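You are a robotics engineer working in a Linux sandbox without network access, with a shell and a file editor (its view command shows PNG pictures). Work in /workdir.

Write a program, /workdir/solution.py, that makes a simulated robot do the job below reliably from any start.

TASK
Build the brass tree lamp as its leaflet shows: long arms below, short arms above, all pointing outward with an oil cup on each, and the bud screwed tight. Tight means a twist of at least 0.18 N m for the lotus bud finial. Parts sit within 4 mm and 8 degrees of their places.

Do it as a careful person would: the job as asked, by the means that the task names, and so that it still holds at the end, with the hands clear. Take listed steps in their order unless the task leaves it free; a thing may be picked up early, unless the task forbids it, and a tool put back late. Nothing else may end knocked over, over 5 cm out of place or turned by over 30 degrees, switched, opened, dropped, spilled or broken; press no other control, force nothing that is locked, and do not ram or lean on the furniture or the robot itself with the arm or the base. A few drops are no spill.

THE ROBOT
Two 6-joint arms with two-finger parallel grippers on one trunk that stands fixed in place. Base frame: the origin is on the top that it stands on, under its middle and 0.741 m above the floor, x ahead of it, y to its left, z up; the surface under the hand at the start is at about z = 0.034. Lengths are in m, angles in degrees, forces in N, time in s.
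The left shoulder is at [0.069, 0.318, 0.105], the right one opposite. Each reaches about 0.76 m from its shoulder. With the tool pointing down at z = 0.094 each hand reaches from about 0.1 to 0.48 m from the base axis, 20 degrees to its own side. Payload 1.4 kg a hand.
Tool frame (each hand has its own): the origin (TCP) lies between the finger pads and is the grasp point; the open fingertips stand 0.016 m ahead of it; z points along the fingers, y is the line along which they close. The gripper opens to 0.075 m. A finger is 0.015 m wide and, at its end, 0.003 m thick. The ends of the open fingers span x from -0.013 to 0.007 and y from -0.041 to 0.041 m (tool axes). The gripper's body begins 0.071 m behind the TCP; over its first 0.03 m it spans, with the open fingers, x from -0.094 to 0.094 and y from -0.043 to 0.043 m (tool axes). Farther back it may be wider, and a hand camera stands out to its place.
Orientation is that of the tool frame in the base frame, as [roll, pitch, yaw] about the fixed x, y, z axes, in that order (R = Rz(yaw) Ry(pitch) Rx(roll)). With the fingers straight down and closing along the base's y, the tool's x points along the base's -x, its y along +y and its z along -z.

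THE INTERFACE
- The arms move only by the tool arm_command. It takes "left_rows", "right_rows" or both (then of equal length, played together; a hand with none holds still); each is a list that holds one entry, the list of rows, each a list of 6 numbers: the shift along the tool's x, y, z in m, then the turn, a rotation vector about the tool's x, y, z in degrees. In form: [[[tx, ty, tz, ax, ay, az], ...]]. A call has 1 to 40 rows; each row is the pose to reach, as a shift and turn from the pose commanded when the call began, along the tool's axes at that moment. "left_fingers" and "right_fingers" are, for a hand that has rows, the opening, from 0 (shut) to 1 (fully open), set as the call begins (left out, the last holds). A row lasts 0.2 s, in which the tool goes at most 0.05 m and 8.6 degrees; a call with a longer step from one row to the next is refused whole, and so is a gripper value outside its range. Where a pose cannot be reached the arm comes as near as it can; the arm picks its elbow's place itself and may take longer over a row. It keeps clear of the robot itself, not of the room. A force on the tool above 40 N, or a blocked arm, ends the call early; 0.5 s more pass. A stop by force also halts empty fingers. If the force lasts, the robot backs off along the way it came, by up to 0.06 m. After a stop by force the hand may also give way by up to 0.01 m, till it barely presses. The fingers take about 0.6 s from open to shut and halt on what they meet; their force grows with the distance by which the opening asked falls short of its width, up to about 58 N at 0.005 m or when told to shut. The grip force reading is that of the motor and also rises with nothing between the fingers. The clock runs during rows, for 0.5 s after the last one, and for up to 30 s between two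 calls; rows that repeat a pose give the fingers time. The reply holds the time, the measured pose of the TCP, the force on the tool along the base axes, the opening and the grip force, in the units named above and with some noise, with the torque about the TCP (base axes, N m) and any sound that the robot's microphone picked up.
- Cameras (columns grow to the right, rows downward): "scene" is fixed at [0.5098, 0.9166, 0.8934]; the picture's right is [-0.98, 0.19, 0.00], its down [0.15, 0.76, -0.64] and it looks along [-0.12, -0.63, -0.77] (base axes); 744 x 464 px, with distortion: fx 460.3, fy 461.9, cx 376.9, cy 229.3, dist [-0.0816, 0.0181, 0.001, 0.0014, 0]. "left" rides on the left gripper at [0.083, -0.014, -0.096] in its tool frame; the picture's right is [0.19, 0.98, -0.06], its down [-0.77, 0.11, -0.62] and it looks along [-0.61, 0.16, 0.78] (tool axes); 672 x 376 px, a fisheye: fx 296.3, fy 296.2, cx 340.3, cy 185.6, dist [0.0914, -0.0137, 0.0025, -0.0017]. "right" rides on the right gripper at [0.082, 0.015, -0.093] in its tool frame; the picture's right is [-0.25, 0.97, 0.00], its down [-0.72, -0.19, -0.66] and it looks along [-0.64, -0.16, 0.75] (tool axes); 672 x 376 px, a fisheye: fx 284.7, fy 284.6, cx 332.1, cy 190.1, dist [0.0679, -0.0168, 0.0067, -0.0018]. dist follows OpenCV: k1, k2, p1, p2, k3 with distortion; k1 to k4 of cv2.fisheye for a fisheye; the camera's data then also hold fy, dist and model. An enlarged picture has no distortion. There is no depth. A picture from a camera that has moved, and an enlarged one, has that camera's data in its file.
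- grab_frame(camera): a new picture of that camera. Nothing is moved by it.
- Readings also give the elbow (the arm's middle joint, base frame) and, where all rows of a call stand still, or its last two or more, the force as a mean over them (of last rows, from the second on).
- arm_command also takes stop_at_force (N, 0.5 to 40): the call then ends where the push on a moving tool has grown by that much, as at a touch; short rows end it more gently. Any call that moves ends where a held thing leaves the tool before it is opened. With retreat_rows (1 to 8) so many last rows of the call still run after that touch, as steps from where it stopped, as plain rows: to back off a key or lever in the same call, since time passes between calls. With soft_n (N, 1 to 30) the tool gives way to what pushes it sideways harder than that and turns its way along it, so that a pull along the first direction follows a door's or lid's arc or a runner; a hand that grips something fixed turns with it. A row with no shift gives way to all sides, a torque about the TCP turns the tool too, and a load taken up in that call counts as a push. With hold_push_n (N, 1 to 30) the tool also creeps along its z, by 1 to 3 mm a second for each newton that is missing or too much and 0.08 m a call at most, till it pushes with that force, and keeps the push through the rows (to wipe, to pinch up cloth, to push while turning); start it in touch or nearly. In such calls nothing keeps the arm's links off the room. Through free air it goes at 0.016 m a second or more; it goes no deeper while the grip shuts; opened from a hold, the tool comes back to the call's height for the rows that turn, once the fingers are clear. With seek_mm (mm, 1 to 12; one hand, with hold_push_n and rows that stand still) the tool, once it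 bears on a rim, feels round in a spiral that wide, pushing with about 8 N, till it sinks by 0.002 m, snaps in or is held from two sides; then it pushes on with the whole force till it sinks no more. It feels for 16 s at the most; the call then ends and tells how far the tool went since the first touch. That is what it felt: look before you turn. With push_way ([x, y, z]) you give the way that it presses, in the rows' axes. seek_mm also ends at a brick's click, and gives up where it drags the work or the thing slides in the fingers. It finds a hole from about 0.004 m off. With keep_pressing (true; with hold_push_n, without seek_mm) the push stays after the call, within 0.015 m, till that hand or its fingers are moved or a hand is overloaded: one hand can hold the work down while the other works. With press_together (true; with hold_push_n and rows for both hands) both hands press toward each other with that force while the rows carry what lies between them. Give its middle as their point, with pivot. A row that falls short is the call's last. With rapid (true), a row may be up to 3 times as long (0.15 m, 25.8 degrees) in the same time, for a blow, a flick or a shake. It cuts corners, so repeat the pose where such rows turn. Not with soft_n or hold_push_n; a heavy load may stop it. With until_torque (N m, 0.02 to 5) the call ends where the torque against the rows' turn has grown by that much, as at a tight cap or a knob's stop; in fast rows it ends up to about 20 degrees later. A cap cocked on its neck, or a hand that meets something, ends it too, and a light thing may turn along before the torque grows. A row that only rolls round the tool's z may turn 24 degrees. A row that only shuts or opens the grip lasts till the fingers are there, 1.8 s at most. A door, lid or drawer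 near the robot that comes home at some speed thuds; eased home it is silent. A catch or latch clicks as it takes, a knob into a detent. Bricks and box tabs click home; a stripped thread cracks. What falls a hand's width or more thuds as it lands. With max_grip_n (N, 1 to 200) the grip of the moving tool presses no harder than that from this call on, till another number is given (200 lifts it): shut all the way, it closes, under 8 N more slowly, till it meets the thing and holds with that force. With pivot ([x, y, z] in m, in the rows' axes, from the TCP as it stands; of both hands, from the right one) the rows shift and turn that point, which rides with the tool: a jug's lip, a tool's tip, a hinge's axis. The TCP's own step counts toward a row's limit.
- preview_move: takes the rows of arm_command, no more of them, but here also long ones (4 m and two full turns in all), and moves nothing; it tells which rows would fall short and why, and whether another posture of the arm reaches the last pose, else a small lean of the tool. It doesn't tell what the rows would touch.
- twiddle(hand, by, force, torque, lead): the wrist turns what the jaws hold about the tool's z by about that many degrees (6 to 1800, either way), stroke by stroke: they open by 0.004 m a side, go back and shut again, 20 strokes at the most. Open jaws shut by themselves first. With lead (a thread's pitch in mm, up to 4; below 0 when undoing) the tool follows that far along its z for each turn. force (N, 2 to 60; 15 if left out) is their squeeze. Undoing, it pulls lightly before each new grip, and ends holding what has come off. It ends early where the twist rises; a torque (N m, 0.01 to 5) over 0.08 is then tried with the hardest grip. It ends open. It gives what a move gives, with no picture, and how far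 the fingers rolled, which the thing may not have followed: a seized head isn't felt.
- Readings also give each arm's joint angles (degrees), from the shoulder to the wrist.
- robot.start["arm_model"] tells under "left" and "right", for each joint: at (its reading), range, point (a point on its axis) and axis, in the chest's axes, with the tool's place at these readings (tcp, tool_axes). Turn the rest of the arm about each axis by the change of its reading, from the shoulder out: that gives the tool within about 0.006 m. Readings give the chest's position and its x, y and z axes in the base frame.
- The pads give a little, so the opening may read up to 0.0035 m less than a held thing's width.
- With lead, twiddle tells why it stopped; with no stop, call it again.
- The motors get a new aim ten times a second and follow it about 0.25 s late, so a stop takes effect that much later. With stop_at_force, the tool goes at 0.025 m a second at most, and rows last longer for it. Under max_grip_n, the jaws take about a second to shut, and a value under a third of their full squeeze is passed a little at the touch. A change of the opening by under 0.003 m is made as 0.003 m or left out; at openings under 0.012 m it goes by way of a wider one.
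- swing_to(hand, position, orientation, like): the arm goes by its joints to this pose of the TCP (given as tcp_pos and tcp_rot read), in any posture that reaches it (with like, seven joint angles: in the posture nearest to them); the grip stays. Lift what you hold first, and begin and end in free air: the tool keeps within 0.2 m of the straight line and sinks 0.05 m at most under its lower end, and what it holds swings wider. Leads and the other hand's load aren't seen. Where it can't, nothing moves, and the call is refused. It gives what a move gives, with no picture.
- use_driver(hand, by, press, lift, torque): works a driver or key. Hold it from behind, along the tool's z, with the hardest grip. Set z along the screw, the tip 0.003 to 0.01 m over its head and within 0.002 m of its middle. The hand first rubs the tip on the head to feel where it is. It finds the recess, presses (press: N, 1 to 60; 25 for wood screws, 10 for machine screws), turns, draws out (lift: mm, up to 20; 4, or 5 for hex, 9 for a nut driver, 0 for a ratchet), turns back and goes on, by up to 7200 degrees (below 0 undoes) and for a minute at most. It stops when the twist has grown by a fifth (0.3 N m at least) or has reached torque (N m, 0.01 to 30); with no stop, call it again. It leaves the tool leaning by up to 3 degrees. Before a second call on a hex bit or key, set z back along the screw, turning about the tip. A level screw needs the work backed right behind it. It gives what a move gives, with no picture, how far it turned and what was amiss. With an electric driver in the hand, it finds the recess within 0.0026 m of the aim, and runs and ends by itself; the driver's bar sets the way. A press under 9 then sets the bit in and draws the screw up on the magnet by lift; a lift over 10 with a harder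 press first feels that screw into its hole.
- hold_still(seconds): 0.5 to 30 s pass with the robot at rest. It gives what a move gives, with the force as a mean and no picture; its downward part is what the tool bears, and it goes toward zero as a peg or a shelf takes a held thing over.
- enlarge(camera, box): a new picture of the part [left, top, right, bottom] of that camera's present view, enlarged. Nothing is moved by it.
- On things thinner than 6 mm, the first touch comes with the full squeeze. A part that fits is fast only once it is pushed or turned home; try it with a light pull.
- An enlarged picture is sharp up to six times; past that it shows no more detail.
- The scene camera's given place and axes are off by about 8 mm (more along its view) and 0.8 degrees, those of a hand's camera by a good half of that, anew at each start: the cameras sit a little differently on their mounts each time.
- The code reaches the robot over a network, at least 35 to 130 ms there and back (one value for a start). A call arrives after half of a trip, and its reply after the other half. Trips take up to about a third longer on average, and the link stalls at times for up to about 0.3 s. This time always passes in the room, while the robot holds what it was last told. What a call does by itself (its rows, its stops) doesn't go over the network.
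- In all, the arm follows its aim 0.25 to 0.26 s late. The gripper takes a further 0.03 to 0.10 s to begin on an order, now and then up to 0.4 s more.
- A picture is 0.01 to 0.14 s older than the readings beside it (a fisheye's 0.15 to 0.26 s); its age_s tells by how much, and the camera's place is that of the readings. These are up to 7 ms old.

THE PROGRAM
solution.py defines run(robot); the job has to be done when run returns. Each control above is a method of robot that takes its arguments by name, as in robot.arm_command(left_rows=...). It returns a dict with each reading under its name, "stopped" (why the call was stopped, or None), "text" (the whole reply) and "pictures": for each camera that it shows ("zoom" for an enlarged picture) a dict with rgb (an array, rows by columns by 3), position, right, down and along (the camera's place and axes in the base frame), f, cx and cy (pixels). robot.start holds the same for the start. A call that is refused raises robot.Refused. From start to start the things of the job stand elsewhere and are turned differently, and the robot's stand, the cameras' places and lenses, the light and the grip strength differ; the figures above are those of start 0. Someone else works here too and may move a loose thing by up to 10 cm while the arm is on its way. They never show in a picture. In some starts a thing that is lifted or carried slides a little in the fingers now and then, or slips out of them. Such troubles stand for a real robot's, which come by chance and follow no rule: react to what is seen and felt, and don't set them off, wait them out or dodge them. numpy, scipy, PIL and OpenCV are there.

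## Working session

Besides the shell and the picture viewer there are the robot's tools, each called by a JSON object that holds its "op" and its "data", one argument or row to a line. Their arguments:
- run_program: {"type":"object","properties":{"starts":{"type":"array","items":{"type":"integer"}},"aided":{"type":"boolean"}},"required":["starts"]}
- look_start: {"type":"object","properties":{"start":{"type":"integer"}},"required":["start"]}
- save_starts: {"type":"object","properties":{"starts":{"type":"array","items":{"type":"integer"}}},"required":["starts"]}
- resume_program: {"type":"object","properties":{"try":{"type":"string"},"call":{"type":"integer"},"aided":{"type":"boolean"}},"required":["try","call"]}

Start 0 reads:
time_s: 0.0
left_tcp_pos: [0.1864, 0.6252, 0.1007]
left_tcp_rot: [179.8, -0.5, -179.8]
left_ft_force: [1.2, 0.2, -0.4]
left_torque: [0.01, 0.01, 0.01]
left_opening: 0.075
left_grip_force: 0.1
left_joint angles: [-62.1, 21.2, 0.0, 85.0, 73.9, 90.6, -61.9]
left_elbow: [0.1141, 0.4021, 0.3509]
right_tcp_pos: [0.398, -0.2974, 0.1311]
right_tcp_rot: [179.7, 0.1, 179.9]
right_ft_force: [0.0, 0.3, -0.1]
right_torque: [0.0, 0.0, 0.07]
right_opening: 0.075
right_grip_force: 0.1
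right_joint angles: [0.3, 24.8, 0.0, 72.9, 82.2, 89.7, 0.4]
right_elbow: [0.191, -0.299, 0.3451]
chest position: [-0.0001, 0.0001, 0.105]
chest axes: [[1.0, 0.0, 0.0], [0.0, 1.0, 0.0], [0.0, 0.0, 1.0]]
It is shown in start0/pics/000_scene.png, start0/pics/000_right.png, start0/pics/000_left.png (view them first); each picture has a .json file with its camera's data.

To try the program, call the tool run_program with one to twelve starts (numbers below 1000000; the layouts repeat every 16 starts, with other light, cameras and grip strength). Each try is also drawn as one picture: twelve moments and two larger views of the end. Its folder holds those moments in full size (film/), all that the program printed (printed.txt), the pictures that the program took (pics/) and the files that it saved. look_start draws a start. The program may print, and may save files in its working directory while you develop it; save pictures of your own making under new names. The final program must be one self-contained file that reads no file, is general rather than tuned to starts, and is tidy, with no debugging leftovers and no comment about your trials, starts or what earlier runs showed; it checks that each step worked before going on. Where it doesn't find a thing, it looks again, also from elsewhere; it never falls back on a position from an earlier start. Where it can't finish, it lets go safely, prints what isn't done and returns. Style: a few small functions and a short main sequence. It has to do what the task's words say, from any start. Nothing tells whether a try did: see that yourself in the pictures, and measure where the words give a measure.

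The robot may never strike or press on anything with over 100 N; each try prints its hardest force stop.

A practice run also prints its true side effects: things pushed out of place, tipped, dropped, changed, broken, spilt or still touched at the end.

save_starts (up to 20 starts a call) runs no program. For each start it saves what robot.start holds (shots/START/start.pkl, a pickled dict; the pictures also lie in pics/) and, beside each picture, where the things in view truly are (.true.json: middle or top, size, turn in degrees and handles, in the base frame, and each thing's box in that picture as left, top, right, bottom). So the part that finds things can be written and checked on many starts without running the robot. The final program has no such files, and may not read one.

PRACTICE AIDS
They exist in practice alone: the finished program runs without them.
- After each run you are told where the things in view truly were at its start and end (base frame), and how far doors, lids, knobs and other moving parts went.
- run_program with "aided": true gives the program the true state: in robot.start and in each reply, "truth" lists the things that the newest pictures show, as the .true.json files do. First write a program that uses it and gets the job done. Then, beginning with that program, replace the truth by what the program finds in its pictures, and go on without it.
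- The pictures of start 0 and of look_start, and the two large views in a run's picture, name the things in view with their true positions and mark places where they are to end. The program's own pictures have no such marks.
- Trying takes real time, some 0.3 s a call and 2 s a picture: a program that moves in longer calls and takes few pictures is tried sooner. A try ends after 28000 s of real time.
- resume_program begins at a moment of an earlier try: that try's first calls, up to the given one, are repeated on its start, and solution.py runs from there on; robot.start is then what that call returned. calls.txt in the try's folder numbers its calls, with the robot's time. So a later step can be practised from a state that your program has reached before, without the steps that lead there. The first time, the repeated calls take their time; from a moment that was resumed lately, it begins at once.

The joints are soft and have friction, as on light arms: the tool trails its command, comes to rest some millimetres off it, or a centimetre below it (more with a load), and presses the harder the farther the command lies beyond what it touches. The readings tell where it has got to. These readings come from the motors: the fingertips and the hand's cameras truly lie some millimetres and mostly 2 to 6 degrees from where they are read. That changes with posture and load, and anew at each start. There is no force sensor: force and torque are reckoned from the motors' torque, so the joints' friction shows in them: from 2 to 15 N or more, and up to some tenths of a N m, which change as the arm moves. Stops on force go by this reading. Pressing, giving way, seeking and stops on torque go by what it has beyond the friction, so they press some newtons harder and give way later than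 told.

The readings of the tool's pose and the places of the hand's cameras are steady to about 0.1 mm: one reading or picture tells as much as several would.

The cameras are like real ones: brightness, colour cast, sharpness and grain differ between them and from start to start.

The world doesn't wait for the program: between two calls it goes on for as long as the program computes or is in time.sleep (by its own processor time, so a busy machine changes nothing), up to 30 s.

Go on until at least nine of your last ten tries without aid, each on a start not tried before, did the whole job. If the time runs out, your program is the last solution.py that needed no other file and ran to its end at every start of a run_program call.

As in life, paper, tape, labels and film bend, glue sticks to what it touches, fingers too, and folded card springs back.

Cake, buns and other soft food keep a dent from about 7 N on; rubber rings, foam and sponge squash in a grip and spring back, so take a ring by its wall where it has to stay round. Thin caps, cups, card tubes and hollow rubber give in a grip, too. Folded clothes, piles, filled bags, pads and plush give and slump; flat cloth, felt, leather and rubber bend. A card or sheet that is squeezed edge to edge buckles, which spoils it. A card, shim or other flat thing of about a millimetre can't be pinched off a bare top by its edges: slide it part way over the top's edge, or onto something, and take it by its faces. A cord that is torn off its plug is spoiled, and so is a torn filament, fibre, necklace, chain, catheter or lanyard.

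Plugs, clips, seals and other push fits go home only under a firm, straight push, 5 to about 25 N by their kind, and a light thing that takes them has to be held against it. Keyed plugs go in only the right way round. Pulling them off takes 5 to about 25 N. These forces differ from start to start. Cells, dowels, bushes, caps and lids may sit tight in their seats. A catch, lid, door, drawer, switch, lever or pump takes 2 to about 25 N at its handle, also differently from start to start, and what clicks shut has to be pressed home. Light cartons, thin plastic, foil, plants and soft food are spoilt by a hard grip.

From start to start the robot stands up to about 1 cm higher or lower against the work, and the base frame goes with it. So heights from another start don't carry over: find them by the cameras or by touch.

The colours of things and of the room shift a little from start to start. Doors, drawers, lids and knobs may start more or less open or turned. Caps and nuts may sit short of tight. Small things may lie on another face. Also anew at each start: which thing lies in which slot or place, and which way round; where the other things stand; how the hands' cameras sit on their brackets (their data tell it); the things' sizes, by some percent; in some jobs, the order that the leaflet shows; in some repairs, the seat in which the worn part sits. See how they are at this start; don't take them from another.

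```bash
cd /workdir; ls -laR . | head -50; cat start0/pics/*.json; nproc; free -g; python3 -c "import cv2, scipy, numpy; print(cv2.__version__, scipy.__version__, numpy.__version__)"; python3 --version
```

```text
.:
total 16
drwxr-xr-x  4 agent agent 4096 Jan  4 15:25 .
drwxr-xr-x 22 root  root  4096 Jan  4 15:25 ..
drwxr-xr-x  2 agent agent 4096 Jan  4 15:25 pics
drwxr-xr-x  3 agent agent 4096 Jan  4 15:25 start0

./pics:
total 8
drwxr-xr-x 2 agent agent 4096 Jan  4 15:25 .
drwxr-xr-x 4 agent agent 4096 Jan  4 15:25 ..

./start0:
total 12
drwxr-xr-x 3 agent agent 4096 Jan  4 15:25 .
drwxr-xr-x 4 agent agent 4096 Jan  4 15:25 ..
drwxr-xr-x 2 agent agent 4096 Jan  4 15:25 pics

./start0/pics:
total 1024
drwxr-xr-x 2 agent agent   4096 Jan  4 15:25 .
drwxr-xr-x 3 agent agent   4096 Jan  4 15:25 ..
-rw-r--r-- 1 agent agent    272 Jan  1  1970 000_left.json
-rw-r--r-- 1 agent agent 285170 Jan  1  1970 000_left.png
-rw-r--r-- 1 agent agent    276 Jan  1  1970 000_right.json
-rw-r--r-- 1 agent agent 293986 Jan  1  1970 000_right.png
-rw-r--r-- 1 agent agent    275 Jan  1  1970 000_scene.json
-rw-r--r-- 1 agent agent 445247 Jan  1  1970 000_scene.png
{"position": [0.1039, 0.6112, 0.1965], "right": [-0.1901, 0.98, 0.0601], "down": [0.7784, 0.1131, 0.6175], "along": [0.5983, 0.1642, -0.7843], "f": 296.3, "cx": 340.3, "cy": 185.6, "fy": 296.2, "dist": [0.0914, -0.0137, 0.0025, -0.0017], "model": "fisheye", "age_s": 0.22}{"position": [0.3152, -0.2827, 0.223], "right": [0.2496, 0.9683, 0.0071], "down": [0.7233, -0.1914, 0.6634], "along": [0.6438, -0.1604, -0.7482], "f": 284.7, "cx": 332.1, "cy": 190.1, "fy": 284.6, "dist": [0.0679, -0.0168, 0.0067, -0.0018], "model": "fisheye", "age_s": 0.221}{"position": [0.5098, 0.9166, 0.8934], "right": [-0.9819, 0.1894, 0.0], "down": [0.1458,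 0.7558, -0.6384], "along": [-0.1209, -0.6269, -0.7697], "f": 460.3, "cx": 376.9, "cy": 229.3, "fy": 461.9, "dist": [-0.0816, 0.0181, 0.001, 0.0014, 0], "model": "radial", "age_s": 0.037}2
               total        used        free      shared  buff/cache   available
Mem:               3           0           3           0           0           3
Swap:              0           0           0
4.12.0 1.16.1 2.3.5
Python 3.13.15
```

View /workdir/start0/pics/000_scene.png

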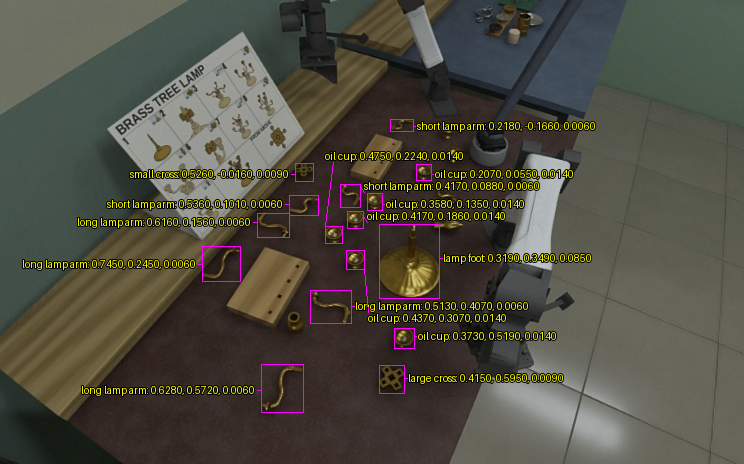

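View /workdir/start0/pics/000_right.png

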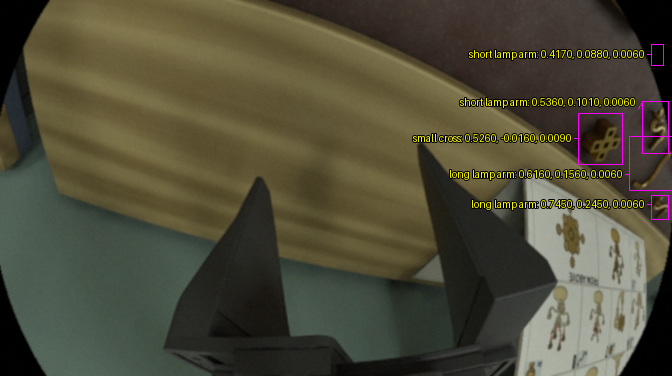

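View /workdir/start0/pics/000_left.png

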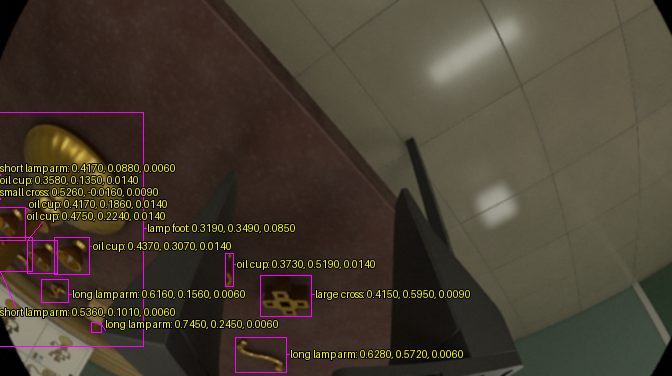

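{"op": "save_starts", "data": {
  "starts": [0,1,2,3,4,5,6,7,8,9,10,11,12,13,14,15]
}}

```text
shots/0: start.pkl, pics/000_scene.true.json, pics/000_right.true.json, pics/000_left.true.json
shots/1: start.pkl, pics/000_scene.true.json, pics/000_right.true.json, pics/000_left.true.json
shots/2: start.pkl, pics/000_scene.true.json, pics/000_right.true.json, pics/000_left.true.json
shots/3: start.pkl, pics/000_scene.true.json, pics/000_right.true.json, pics/000_left.true.json
shots/4: start.pkl, pics/000_scene.true.json, pics/000_right.true.json, pics/000_left.true.json
shots/5: start.pkl, pics/000_scene.true.json, pics/000_right.true.json, pics/000_left.true.json
shots/6: start.pkl, pics/000_scene.true.json, pics/000_right.true.json, pics/000_left.true.json
shots/7: start.pkl, pics/000_scene.true.json, pics/000_right.true.json, pics/000_left.true.json
shots/8: start.pkl, pics/000_scene.true.json, pics/000_right.true.json, pics/000_left.true.json
shots/9: start.pkl, pics/000_scene.true.json, pics/000_right.true.json, pics/000_left.true.json
shots/10: start.pkl, pics/000_scene.true.json, pics/000_right.true.json, pics/000_left.true.json
shots/11: start.pkl, pics/000_scene.true.json, pics/000_right.true.json, pics/000_left.true.json
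shots/12: start.pkl, pics/000_scene.true.json, pics/000_right.true.json, pics/000_left.true.json
shots/13: start.pkl, pics/000_scene.true.json, pics/000_right.true.json, pics/000_left.true.json
shots/14: start.pkl, pics/000_scene.true.json, pics/000_right.true.json, pics/000_left.true.json
shots/15: start.pkl, pics/000_scene.true.json, pics/000_right.true.json, pics/000_left.true.json
```

```bash
cd /workdir; ls -R shots/0; cat shots/0/pics/000_scene.true.json; echo; python3 -c "
import pickle
d=pickle.load(open('shots/0/start.pkl','rb'))
for k,v in d.items():
    if k=='pictures':
        for c,p in v.items():
            print(c,{kk:(vv if kk!='rgb' else vv.shape) for kk,vv in p.items()})
    else: print(k,':',v)
"
```

```text
shots/0:
pics
start.pkl

shots/0/pics:
000_left.json
000_left.png
000_left.true.json
000_right.json
000_right.png
000_right.true.json
000_scene.json
000_scene.png
000_scene.true.json
{"time_s": 0.0, "things": [{"name": "lamp foot", "centre": [0.319, 0.349, 0.085], "size": [0.141, 0.141, 0.172], "yaw": 19.0, "tilt": 0, "foot_top_z": [-0.001, 0.171], "box": [379, 224, 439, 298]}, {"name": "large cross", "centre": [0.415, 0.595, 0.009], "size": [0.051, 0.051, 0.021], "yaw": 20.0, "tilt": 0, "foot_top_z": [-0.001, 0.019], "box": [379, 365, 404, 393]}, {"name": "long lamp arm", "centre": [0.628, 0.572, 0.006], "size": [0.097, 0.02, 0.057], "yaw": 69.0, "tilt": 86, "foot_top_z": [-0.007, 0.02], "box": [261, 364, 303, 412]}, {"name": "oil cup", "centre": [0.475, 0.224, 0.014], "size": [0.039, 0.037, 0.03], "yaw": -151.0, "tilt": 0, "foot_top_z": [-0.001, 0.029], "box": [325, 226, 342, 243]}, {"name": "long lamp arm", "centre": [0.616, 0.156, 0.006], "size": [0.097, 0.02, 0.057], "yaw": 148.0, "tilt": 86, "foot_top_z": [-0.007, 0.02], "box": [257, 213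, 289, 237]}, {"name": "oil cup", "centre": [0.417, 0.186, 0.014], "size": [0.039, 0.037, 0.03], "yaw": -111.0, "tilt": 0, "foot_top_z": [-0.001, 0.029], "box": [347, 211, 363, 228]}, {"name": "long lamp arm", "centre": [0.745, 0.245, 0.006], "size": [0.097, 0.02, 0.057], "yaw": -116.0, "tilt": 86, "foot_top_z": [-0.007, 0.02], "box": [202, 246, 240, 281]}, {"name": "oil cup", "centre": [0.373, 0.519, 0.014], "size": [0.039, 0.037, 0.03], "yaw": -30.0, "tilt": 0, "foot_top_z": [-0.001, 0.029], "box": [394, 328, 414, 348]}, {"name": "long lamp arm", "centre": [0.513, 0.407, 0.006], "size": [0.097, 0.02, 0.057], "yaw": -26.0, "tilt": 86, "foot_top_z": [-0.007, 0.02], "box": [310, 290, 351, 323]}, {"name": "oil cup", "centre": [0.437, 0.307, 0.014], "size": [0.039, 0.037, 0.03], "yaw": 30.0, "tilt": 0, "foot_top_z": [-0.001, 0.029], "box": [346, 250, 364, 269]}, {"name": "small cross", "centre": [0.526, -0.016, 0.009], "size": [0.047, 0.047, 0.021], "yaw": 84.0, "tilt": 0, "foot_top_z": [-0.001, 0.019], "box": [295, 163, 313, 181]}, {"name": "short lamp arm", "centre": [0.536, 0.101, 0.006], "size": [0.065, 0.02, 0.057], "yaw": -119.0, "tilt": 86, "foot_top_z": [-0.007, 0.02], "box": [289, 195, 318, 215]}, {"name": "oil cup", "centre": [0.358, 0.135, 0.014], "size": [0.039, 0.037, 0.03], "yaw": 150.0, "tilt": 0, "foot_top_z": [-0.001, 0.029], "box": [367, 193, 382, 210]}, {"name": "short lamp arm", "centre": [0.417, 0.088, 0.006], "size": [0.065, 0.02, 0.057], "yaw": -34.0, "tilt": 86, "foot_top_z": [-0.007, 0.02], "box": [340, 184, 360, 207]}, {"name": "oil cup", "centre": [0.207, 0.055, 0.014], "size": [0.039, 0.037, 0.03], "yaw": -95.0, "tilt": 0, "foot_top_z": [-0.001, 0.029], "box": [416, 164, 431, 180]}, {"name": "short lamp arm", "centre": [0.218, -0.166, 0.006], "size":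 [0.065, 0.02, 0.057], "yaw": 58.0, "tilt": 86, "foot_top_z": [-0.007, 0.02], "box": [390, 119, 413, 131]}]}
stopped : None
text : time_s: 0.0
left_tcp_pos: [0.1864, 0.6252, 0.1007]
left_tcp_rot: [179.8, -0.5, -179.8]
left_ft_force: [1.2, 0.2, -0.4]
left_torque: [0.01, 0.01, 0.01]
left_opening: 0.075
left_grip_force: 0.1
left_joint angles: [-62.1, 21.2, 0.0, 85.0, 73.9, 90.6, -61.9]
left_elbow: [0.1141, 0.4021, 0.3509]
right_tcp_pos: [0.398, -0.2974, 0.1311]
right_tcp_rot: [179.7, 0.1, 179.9]
right_ft_force: [0.0, 0.3, -0.1]
right_torque: [0.0, 0.0, 0.07]
right_opening: 0.075
right_grip_force: 0.1
right_joint angles: [0.3, 24.8, 0.0, 72.9, 82.2, 89.7, 0.4]
right_elbow: [0.191, -0.299, 0.3451]
chest position: [-0.0001, 0.0001, 0.105]
chest axes: [[1.0, 0.0, 0.0], [0.0, 1.0, 0.0], [0.0, 0.0, 1.0]]
time_s : 0.0
left_tcp_pos : [0.1864, 0.6252, 0.1007]
left_tcp_rot : [179.8, -0.5, -179.8]
left_ft_force : [1.2, 0.2, -0.4]
left_torque : [0.01, 0.01, 0.01]
left_opening : 0.075
left_grip_force : 0.1
left_joint angles : [-62.1, 21.2, 0.0, 85.0, 73.9, 90.6, -61.9]
left_elbow : [0.1141, 0.4021, 0.3509]
right_tcp_pos : [0.398, -0.2974, 0.1311]
right_tcp_rot : [179.7, 0.1, 179.9]
right_ft_force : [0.0, 0.3, -0.1]
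right_torque : [0.0, 0.0, 0.07]
right_opening : 0.075
right_grip_force : 0.1
right_joint angles : [0.3, 24.8, 0.0, 72.9, 82.2, 89.7, 0.4]
right_elbow : [0.191, -0.299, 0.3451]
chest position : [-0.0001, 0.0001, 0.105]
chest axes : [[1.0, 0.0, 0.0], [0.0, 1.0, 0.0], [0.0, 0.0, 1.0]]
scene {'position': array([0.5098, 0.9166, 0.8934]), 'right': array([-0.9819,  0.1894,  0.    ]), 'down': array([ 0.1458,  0.7558, -0.6384]), 'along': array([-0.1209, -0.6269, -0.7697]), 'f': 460.3, 'cx': 376.9, 'cy': 229.3, 'fy': 461.9, 'dist': array([-0.0816,  0.0181,  0.001 ,  0.0014,  0.    ]), 'model': 'radial', 'age_s': 0.037, 'rgb': (464, 744, 3)}
right {'position': array([ 0.3152, -0.2827,  0.223 ]), 'right': array([0.2496, 0.9683, 0.0071]), 'down': array([ 0.7233, -0.1914,  0.6634]), 'along': array([ 0.6438, -0.1604, -0.7482]), 'f': 284.7, 'cx': 332.1, 'cy': 190.1, 'fy': 284.6, 'dist': array([ 0.0679, -0.0168,  0.0067, -0.0018]), 'model': 'fisheye', 'age_s': 0.221, 'rgb': (376, 672, 3)}
left {'position': array([0.1039, 0.6112, 0.1965]), 'right': array([-0.1901,  0.98  ,  0.0601]), 'down': array([0.7784, 0.1131, 0.6175]), 'along': array([ 0.5983,  0.1642, -0.7843]), 'f': 296.3, 'cx': 340.3, 'cy': 185.6, 'fy': 296.2, 'dist': array([ 0.0914, -0.0137,  0.0025, -0.0017]), 'model': 'fisheye', 'age_s': 0.22, 'rgb': (376, 672, 3)}
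arm_model : {'left': {'at': [-62.11, 21.18, 0.0, 84.97, 73.9, 90.58, -61.89], 'range': [[-148.0, 173.0], [-88.0, 118.0], [0.0, 0.0], [2.0, 175.0], [-88.0, 88.0], [2.0, 178.0], [-118.0, 118.0]], 'point': [[0.06, 0.3, -0.0409], [0.0694, 0.3177, 0.0], [0.0694, 0.3177, 0.0], [0.114, 0.402, 0.2462], [0.2319, 0.6247, 0.2357], [0.2503, 0.6596, 0.1617], [0.2315, 0.6248, 0.1264]], 'axis': [[0.0, 0.0, -1.0], [-0.8838, 0.4678, 0.0], [0.0, 0.0, 0.0], [-0.8838, 0.4678, 0.0], [-0.8838, 0.4678, 0.0], [0.4678, 0.8838, -0.0008], [0.0094, -0.004, 0.9999]], 'slides': [False, False, False, False, False, False, False], 'tcp': [0.1863, 0.6252, -0.0042], 'tool_axes': [[-1.0, -0.0038, 0.0093], [-0.0038, 1.0, 0.0041], [-0.0094, 0.004, -0.9999]]}, 'right': {'at': [0.27, 24.82, 0.0, 72.88, 82.18, 89.71, 0.42], 'range': [[-148.0, 173.0], [-88.0, 118.0], [0.0, 0.0], [2.0, 175.0], [-88.0, 88.0], [2.0, 178.0], [-118.0, 118.0]], 'point': [[0.06, -0.3, -0.0409], [0.08, -0.2999, 0.0], [0.08, -0.2999, 0.0], [0.1908, -0.2994, 0.2397], [0.4416, -0.2982, 0.2663], [0.4813, -0.298, 0.1924], [0.4419, -0.298, 0.157]], 'axis': [[0.0, 0.0, 1.0], [-0.0047, 1.0, 0.0], [0.0, 0.0, 0.0], [-0.0047, 1.0, 0.0], [-0.0047, 1.0, 0.0], [-1.0, -0.0047, -0.0022], [0.0021, 0.005, -1.0]], 'slides': [False, False, False, False, False, False, False], 'tcp': [0.3981, -0.2973, 0.0259], 'tool_axes': [[-1.0, 0.0026, -0.0021], [0.0026, 1.0, 0.005], [0.0021, 0.005, -1.0]]}}
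```

```bash
cd /workdir; mkdir -p view; python3 -c "
import pickle,cv2,numpy as np
ims=[pickle.load(open(f'shots/{i}/start.pkl','rb'))['pictures']['scene']['rgb'] for i in range(16)]
for k in range(4):
    a=ims[4*k:4*k+4]
    m=np.vstack([np.hstack(a[:2]),np.hstack(a[2:])])
    cv2.imwrite(f'view/m{k}.png',m[:,:,::-1])
cv2.imwrite('view/s0.png',cv2.resize(ims[0][20:440,90:580,::-1],None,fx=3,fy=3,interpolation=cv2.INTER_CUBIC))
"
python3 - <<'E'
import json
for i in range(16):
    T={}
    for c in ['scene','left','right']:
        for t in json.load(open(f'/workdir/shots/{i}/pics/000_{c}.true.json'))['things']:
            T[(t['name'],tuple(t['centre']))]=t
    from collections import Counter
    print(i,dict(Counter(k[0] for k in T)))
E
```

```text
0 {'lamp foot': 1, 'large cross': 1, 'long lamp arm': 4, 'oil cup': 6, 'small cross': 1, 'short lamp arm': 3}
1 {'lamp foot': 1, 'large cross': 1, 'long lamp arm': 4, 'oil cup': 6, 'small cross': 1, 'short lamp arm': 3}
2 {'lamp foot': 1, 'large cross': 1, 'long lamp arm': 4, 'oil cup': 6, 'small cross': 1, 'short lamp arm': 3}
3 {'lamp foot': 1, 'large cross': 1, 'long lamp arm': 4, 'oil cup': 6, 'small cross': 1, 'short lamp arm': 3}
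4 {'lamp foot': 1, 'large cross': 1, 'long lamp arm': 4, 'oil cup': 6, 'small cross': 1, 'short lamp arm': 3}
5 {'lamp foot': 1, 'large cross': 1, 'long lamp arm': 4, 'oil cup': 6, 'small cross': 1, 'short lamp arm': 3}
6 {'lamp foot': 1, 'large cross': 1, 'long lamp arm': 4, 'oil cup': 6, 'small cross': 1, 'short lamp arm': 3}
7 {'lamp foot': 1, 'large cross': 1, 'long lamp arm': 3, 'oil cup': 7, 'small cross': 1, 'short lamp arm': 3}
8 {'lamp foot': 1, 'large cross': 1, 'long lamp arm': 4, 'oil cup': 6, 'small cross': 1, 'short lamp arm': 3}
9 {'lamp foot': 1, 'large cross': 1, 'long lamp arm': 4, 'oil cup': 6, 'small cross': 1, 'short lamp arm': 3}
10 {'lamp foot': 1, 'large cross': 1, 'long lamp arm': 4, 'oil cup': 6, 'small cross': 1, 'short lamp arm': 3}
11 {'lamp foot': 1, 'large cross': 1, 'long lamp arm': 4, 'oil cup': 7, 'small cross': 1, 'short lamp arm': 2}
12 {'lamp foot': 1, 'large cross': 1, 'long lamp arm': 4, 'oil cup': 6, 'small cross': 1, 'short lamp arm': 3}
13 {'lamp foot': 1, 'large cross': 1, 'long lamp arm': 4, 'oil cup': 6, 'small cross': 1, 'short lamp arm': 3}
14 {'lamp foot': 1, 'large cross': 1, 'long lamp arm': 4, 'oil cup': 6, 'small cross': 1, 'short lamp arm': 3}
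15 {'lamp foot': 1, 'large cross': 1, 'long lamp arm': 4, 'oil cup': 6, 'small cross': 1, 'short lamp arm': 3}
```

View /workdir/view/s0.png

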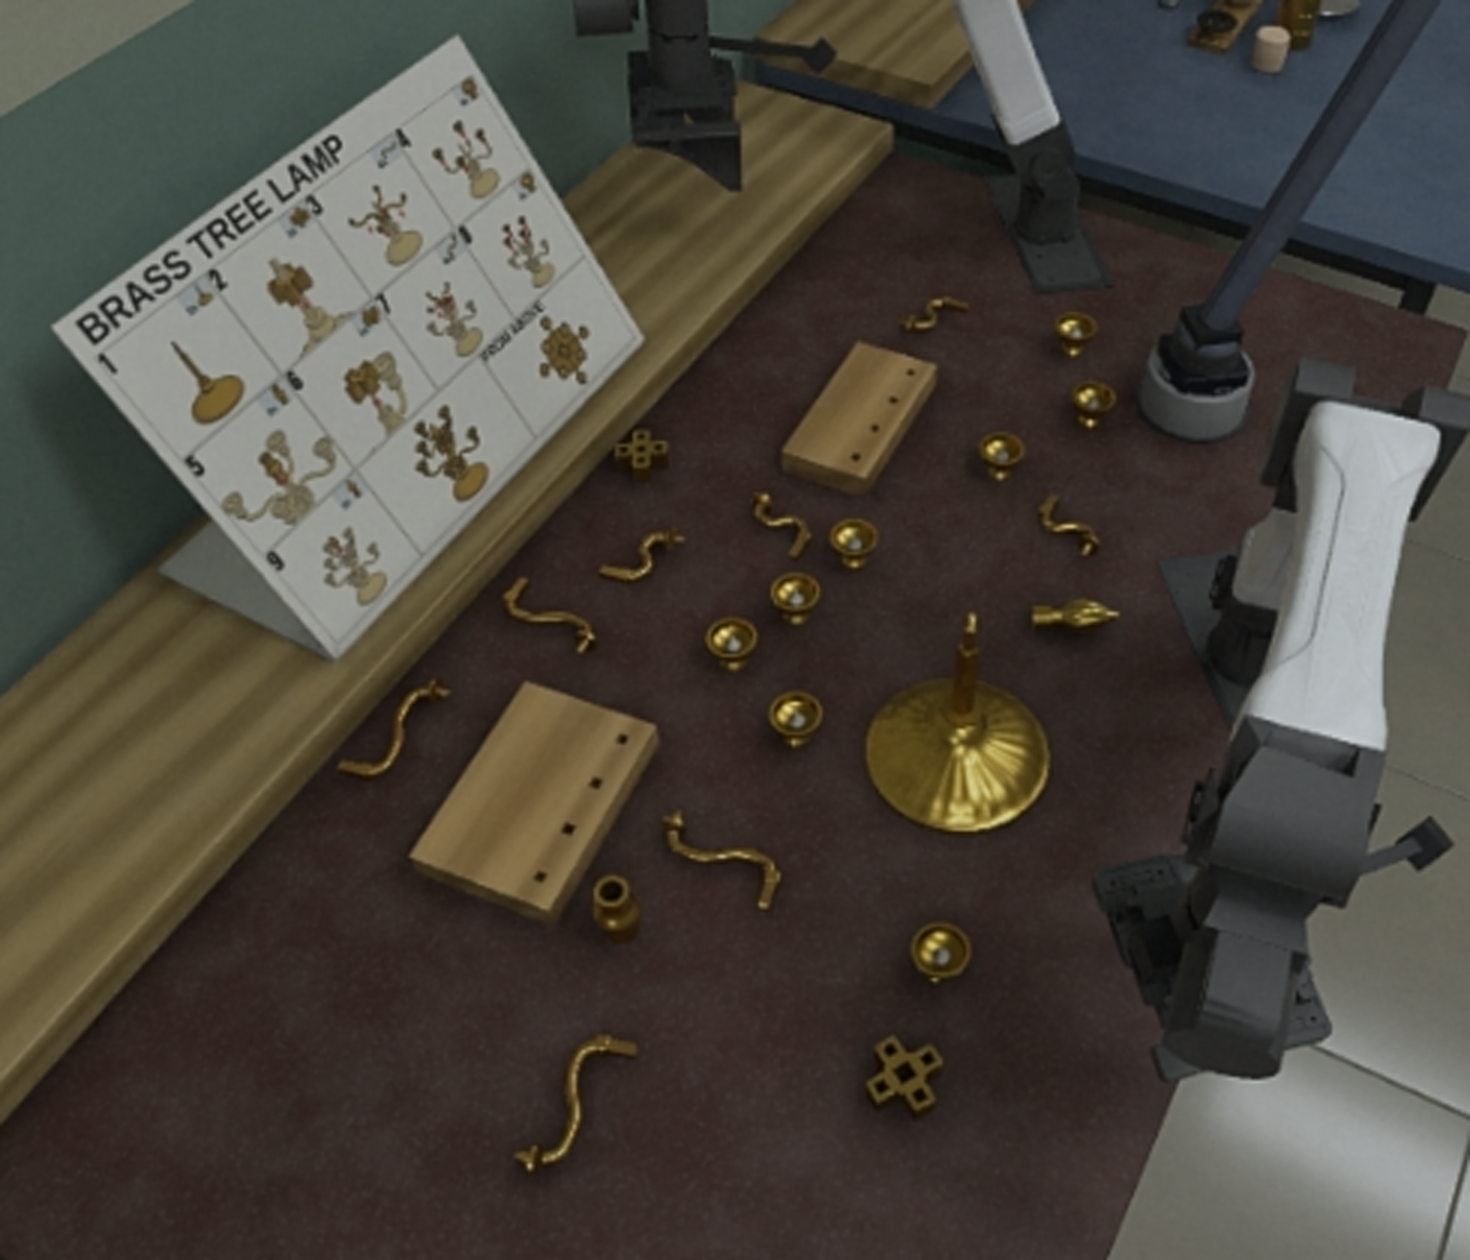

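View /workdir/view/m0.png

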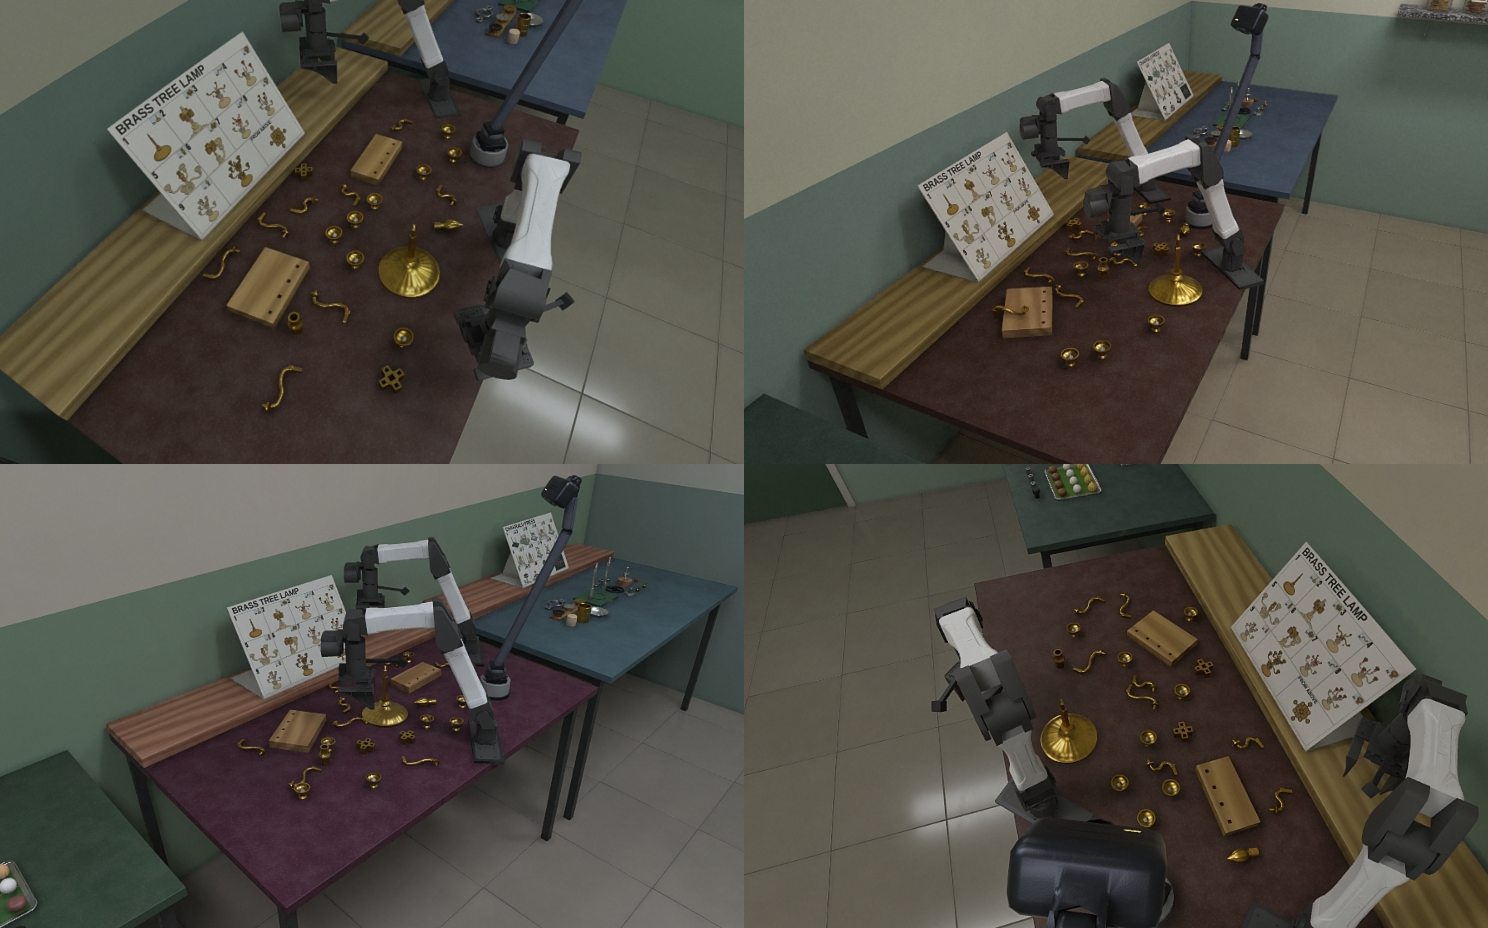

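View /workdir/view/m1.png

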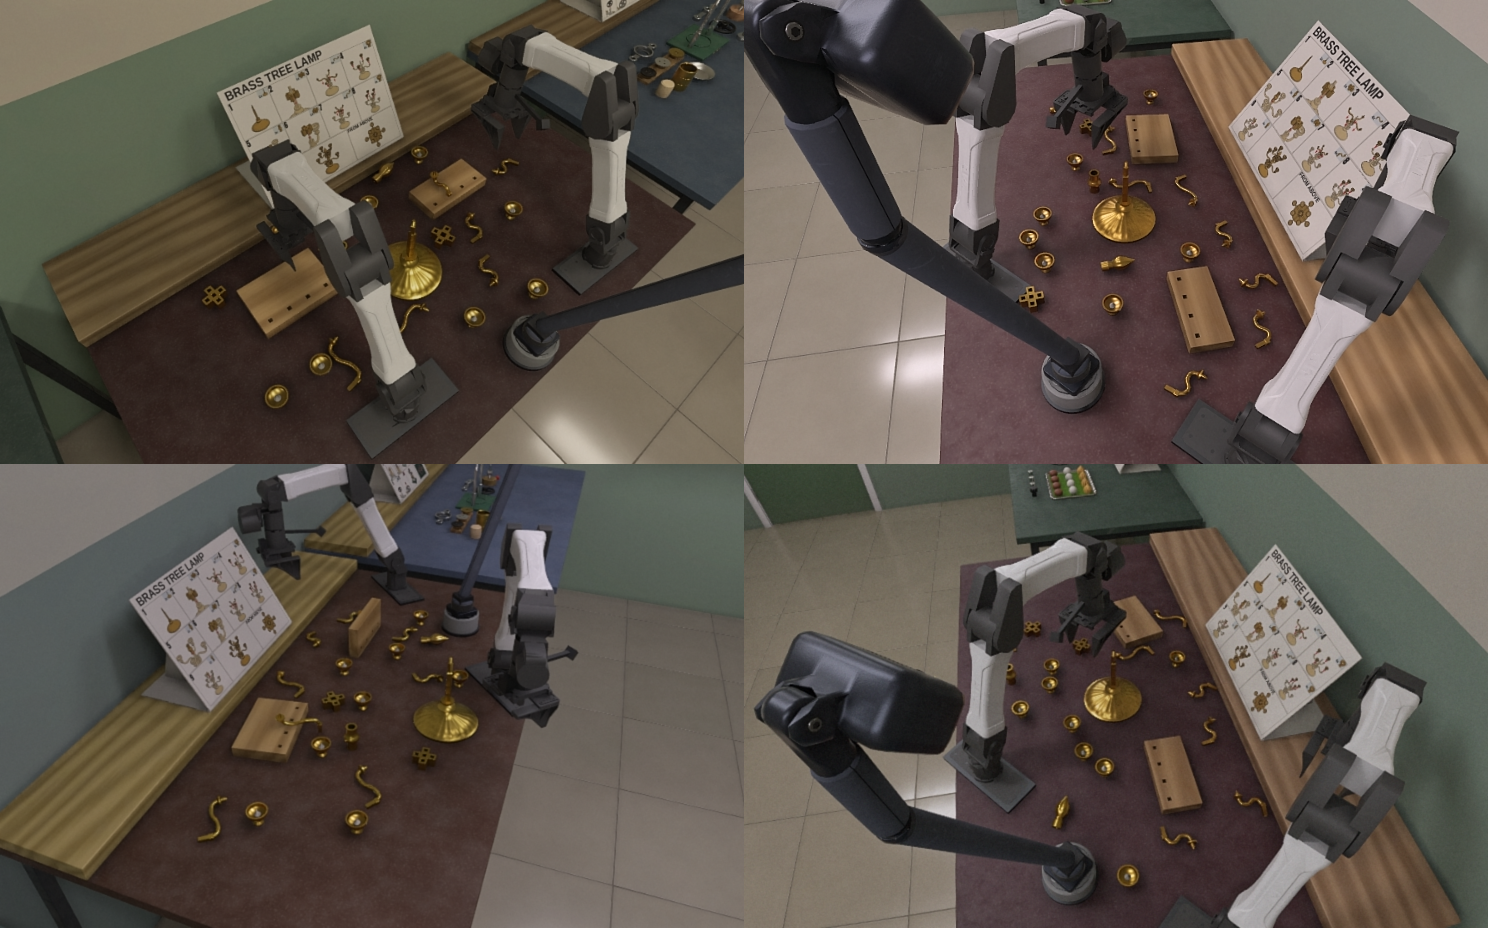

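View /workdir/view/m2.png

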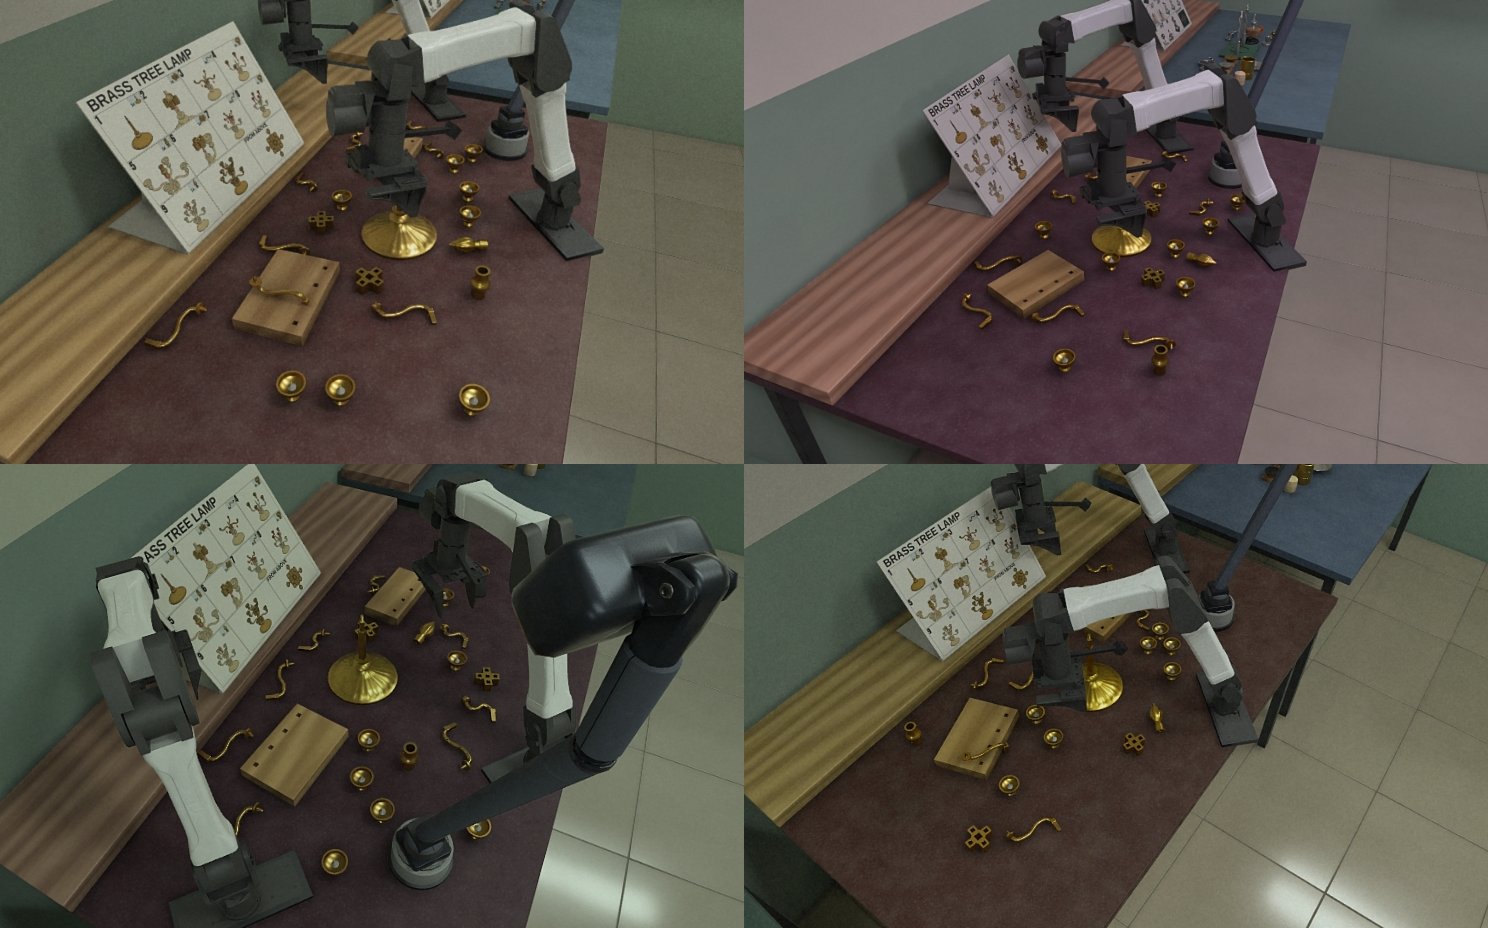

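View /workdir/view/m3.png

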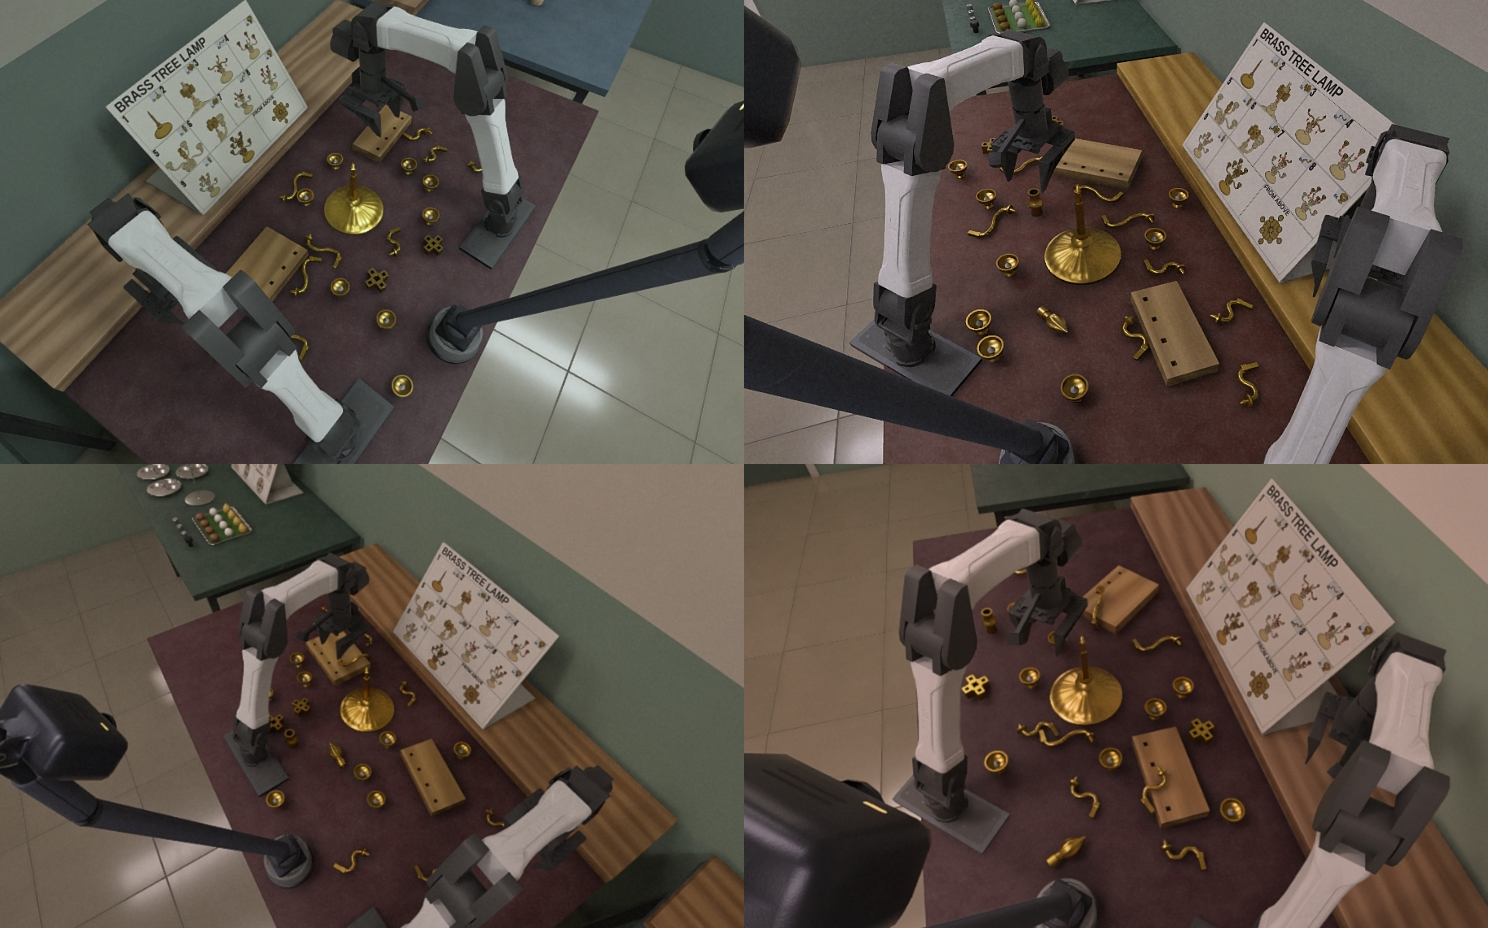

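{"op": "look_start", "data": {
  "start": 3
}}

```text
time_s: 0.0
left_tcp_pos: [0.1586, 0.5396, 0.132]
left_tcp_rot: [179.6, -0.3, -179.8]
left_ft_force: [0.3, -0.5, 0.5]
left_torque: [0.02, 0.01, 0.02]
left_opening: 0.075
left_grip_force: 0.2
left_joint angles: [-59.0, 1.3, 0.0, 101.8, 76.8, 90.5, -58.8]
left_elbow: [0.0729, 0.3223, 0.3691]
right_tcp_pos: [0.3985, -0.2973, 0.1311]
right_tcp_rot: [179.7, 0.2, 179.8]
right_ft_force: [-0.1, 0.4, -0.7]
right_torque: [-0.04, 0.01, 0.01]
right_opening: 0.075
right_grip_force: 0.1
right_joint angles: [0.3, 24.8, 0.0, 72.8, 82.2, 89.7, 0.5]
right_elbow: [0.1911, -0.299, 0.3449]
chest position: [0.0001, 0.0001, 0.1049]
chest axes: [[1.0, 0.0, 0.0], [0.0, 1.0, 0.0], [0.0, 0.0, 1.0]]
pictures: runs/002_start3/pics/000_scene.png, runs/002_start3/pics/000_right.png, runs/002_start3/pics/000_left.png
```

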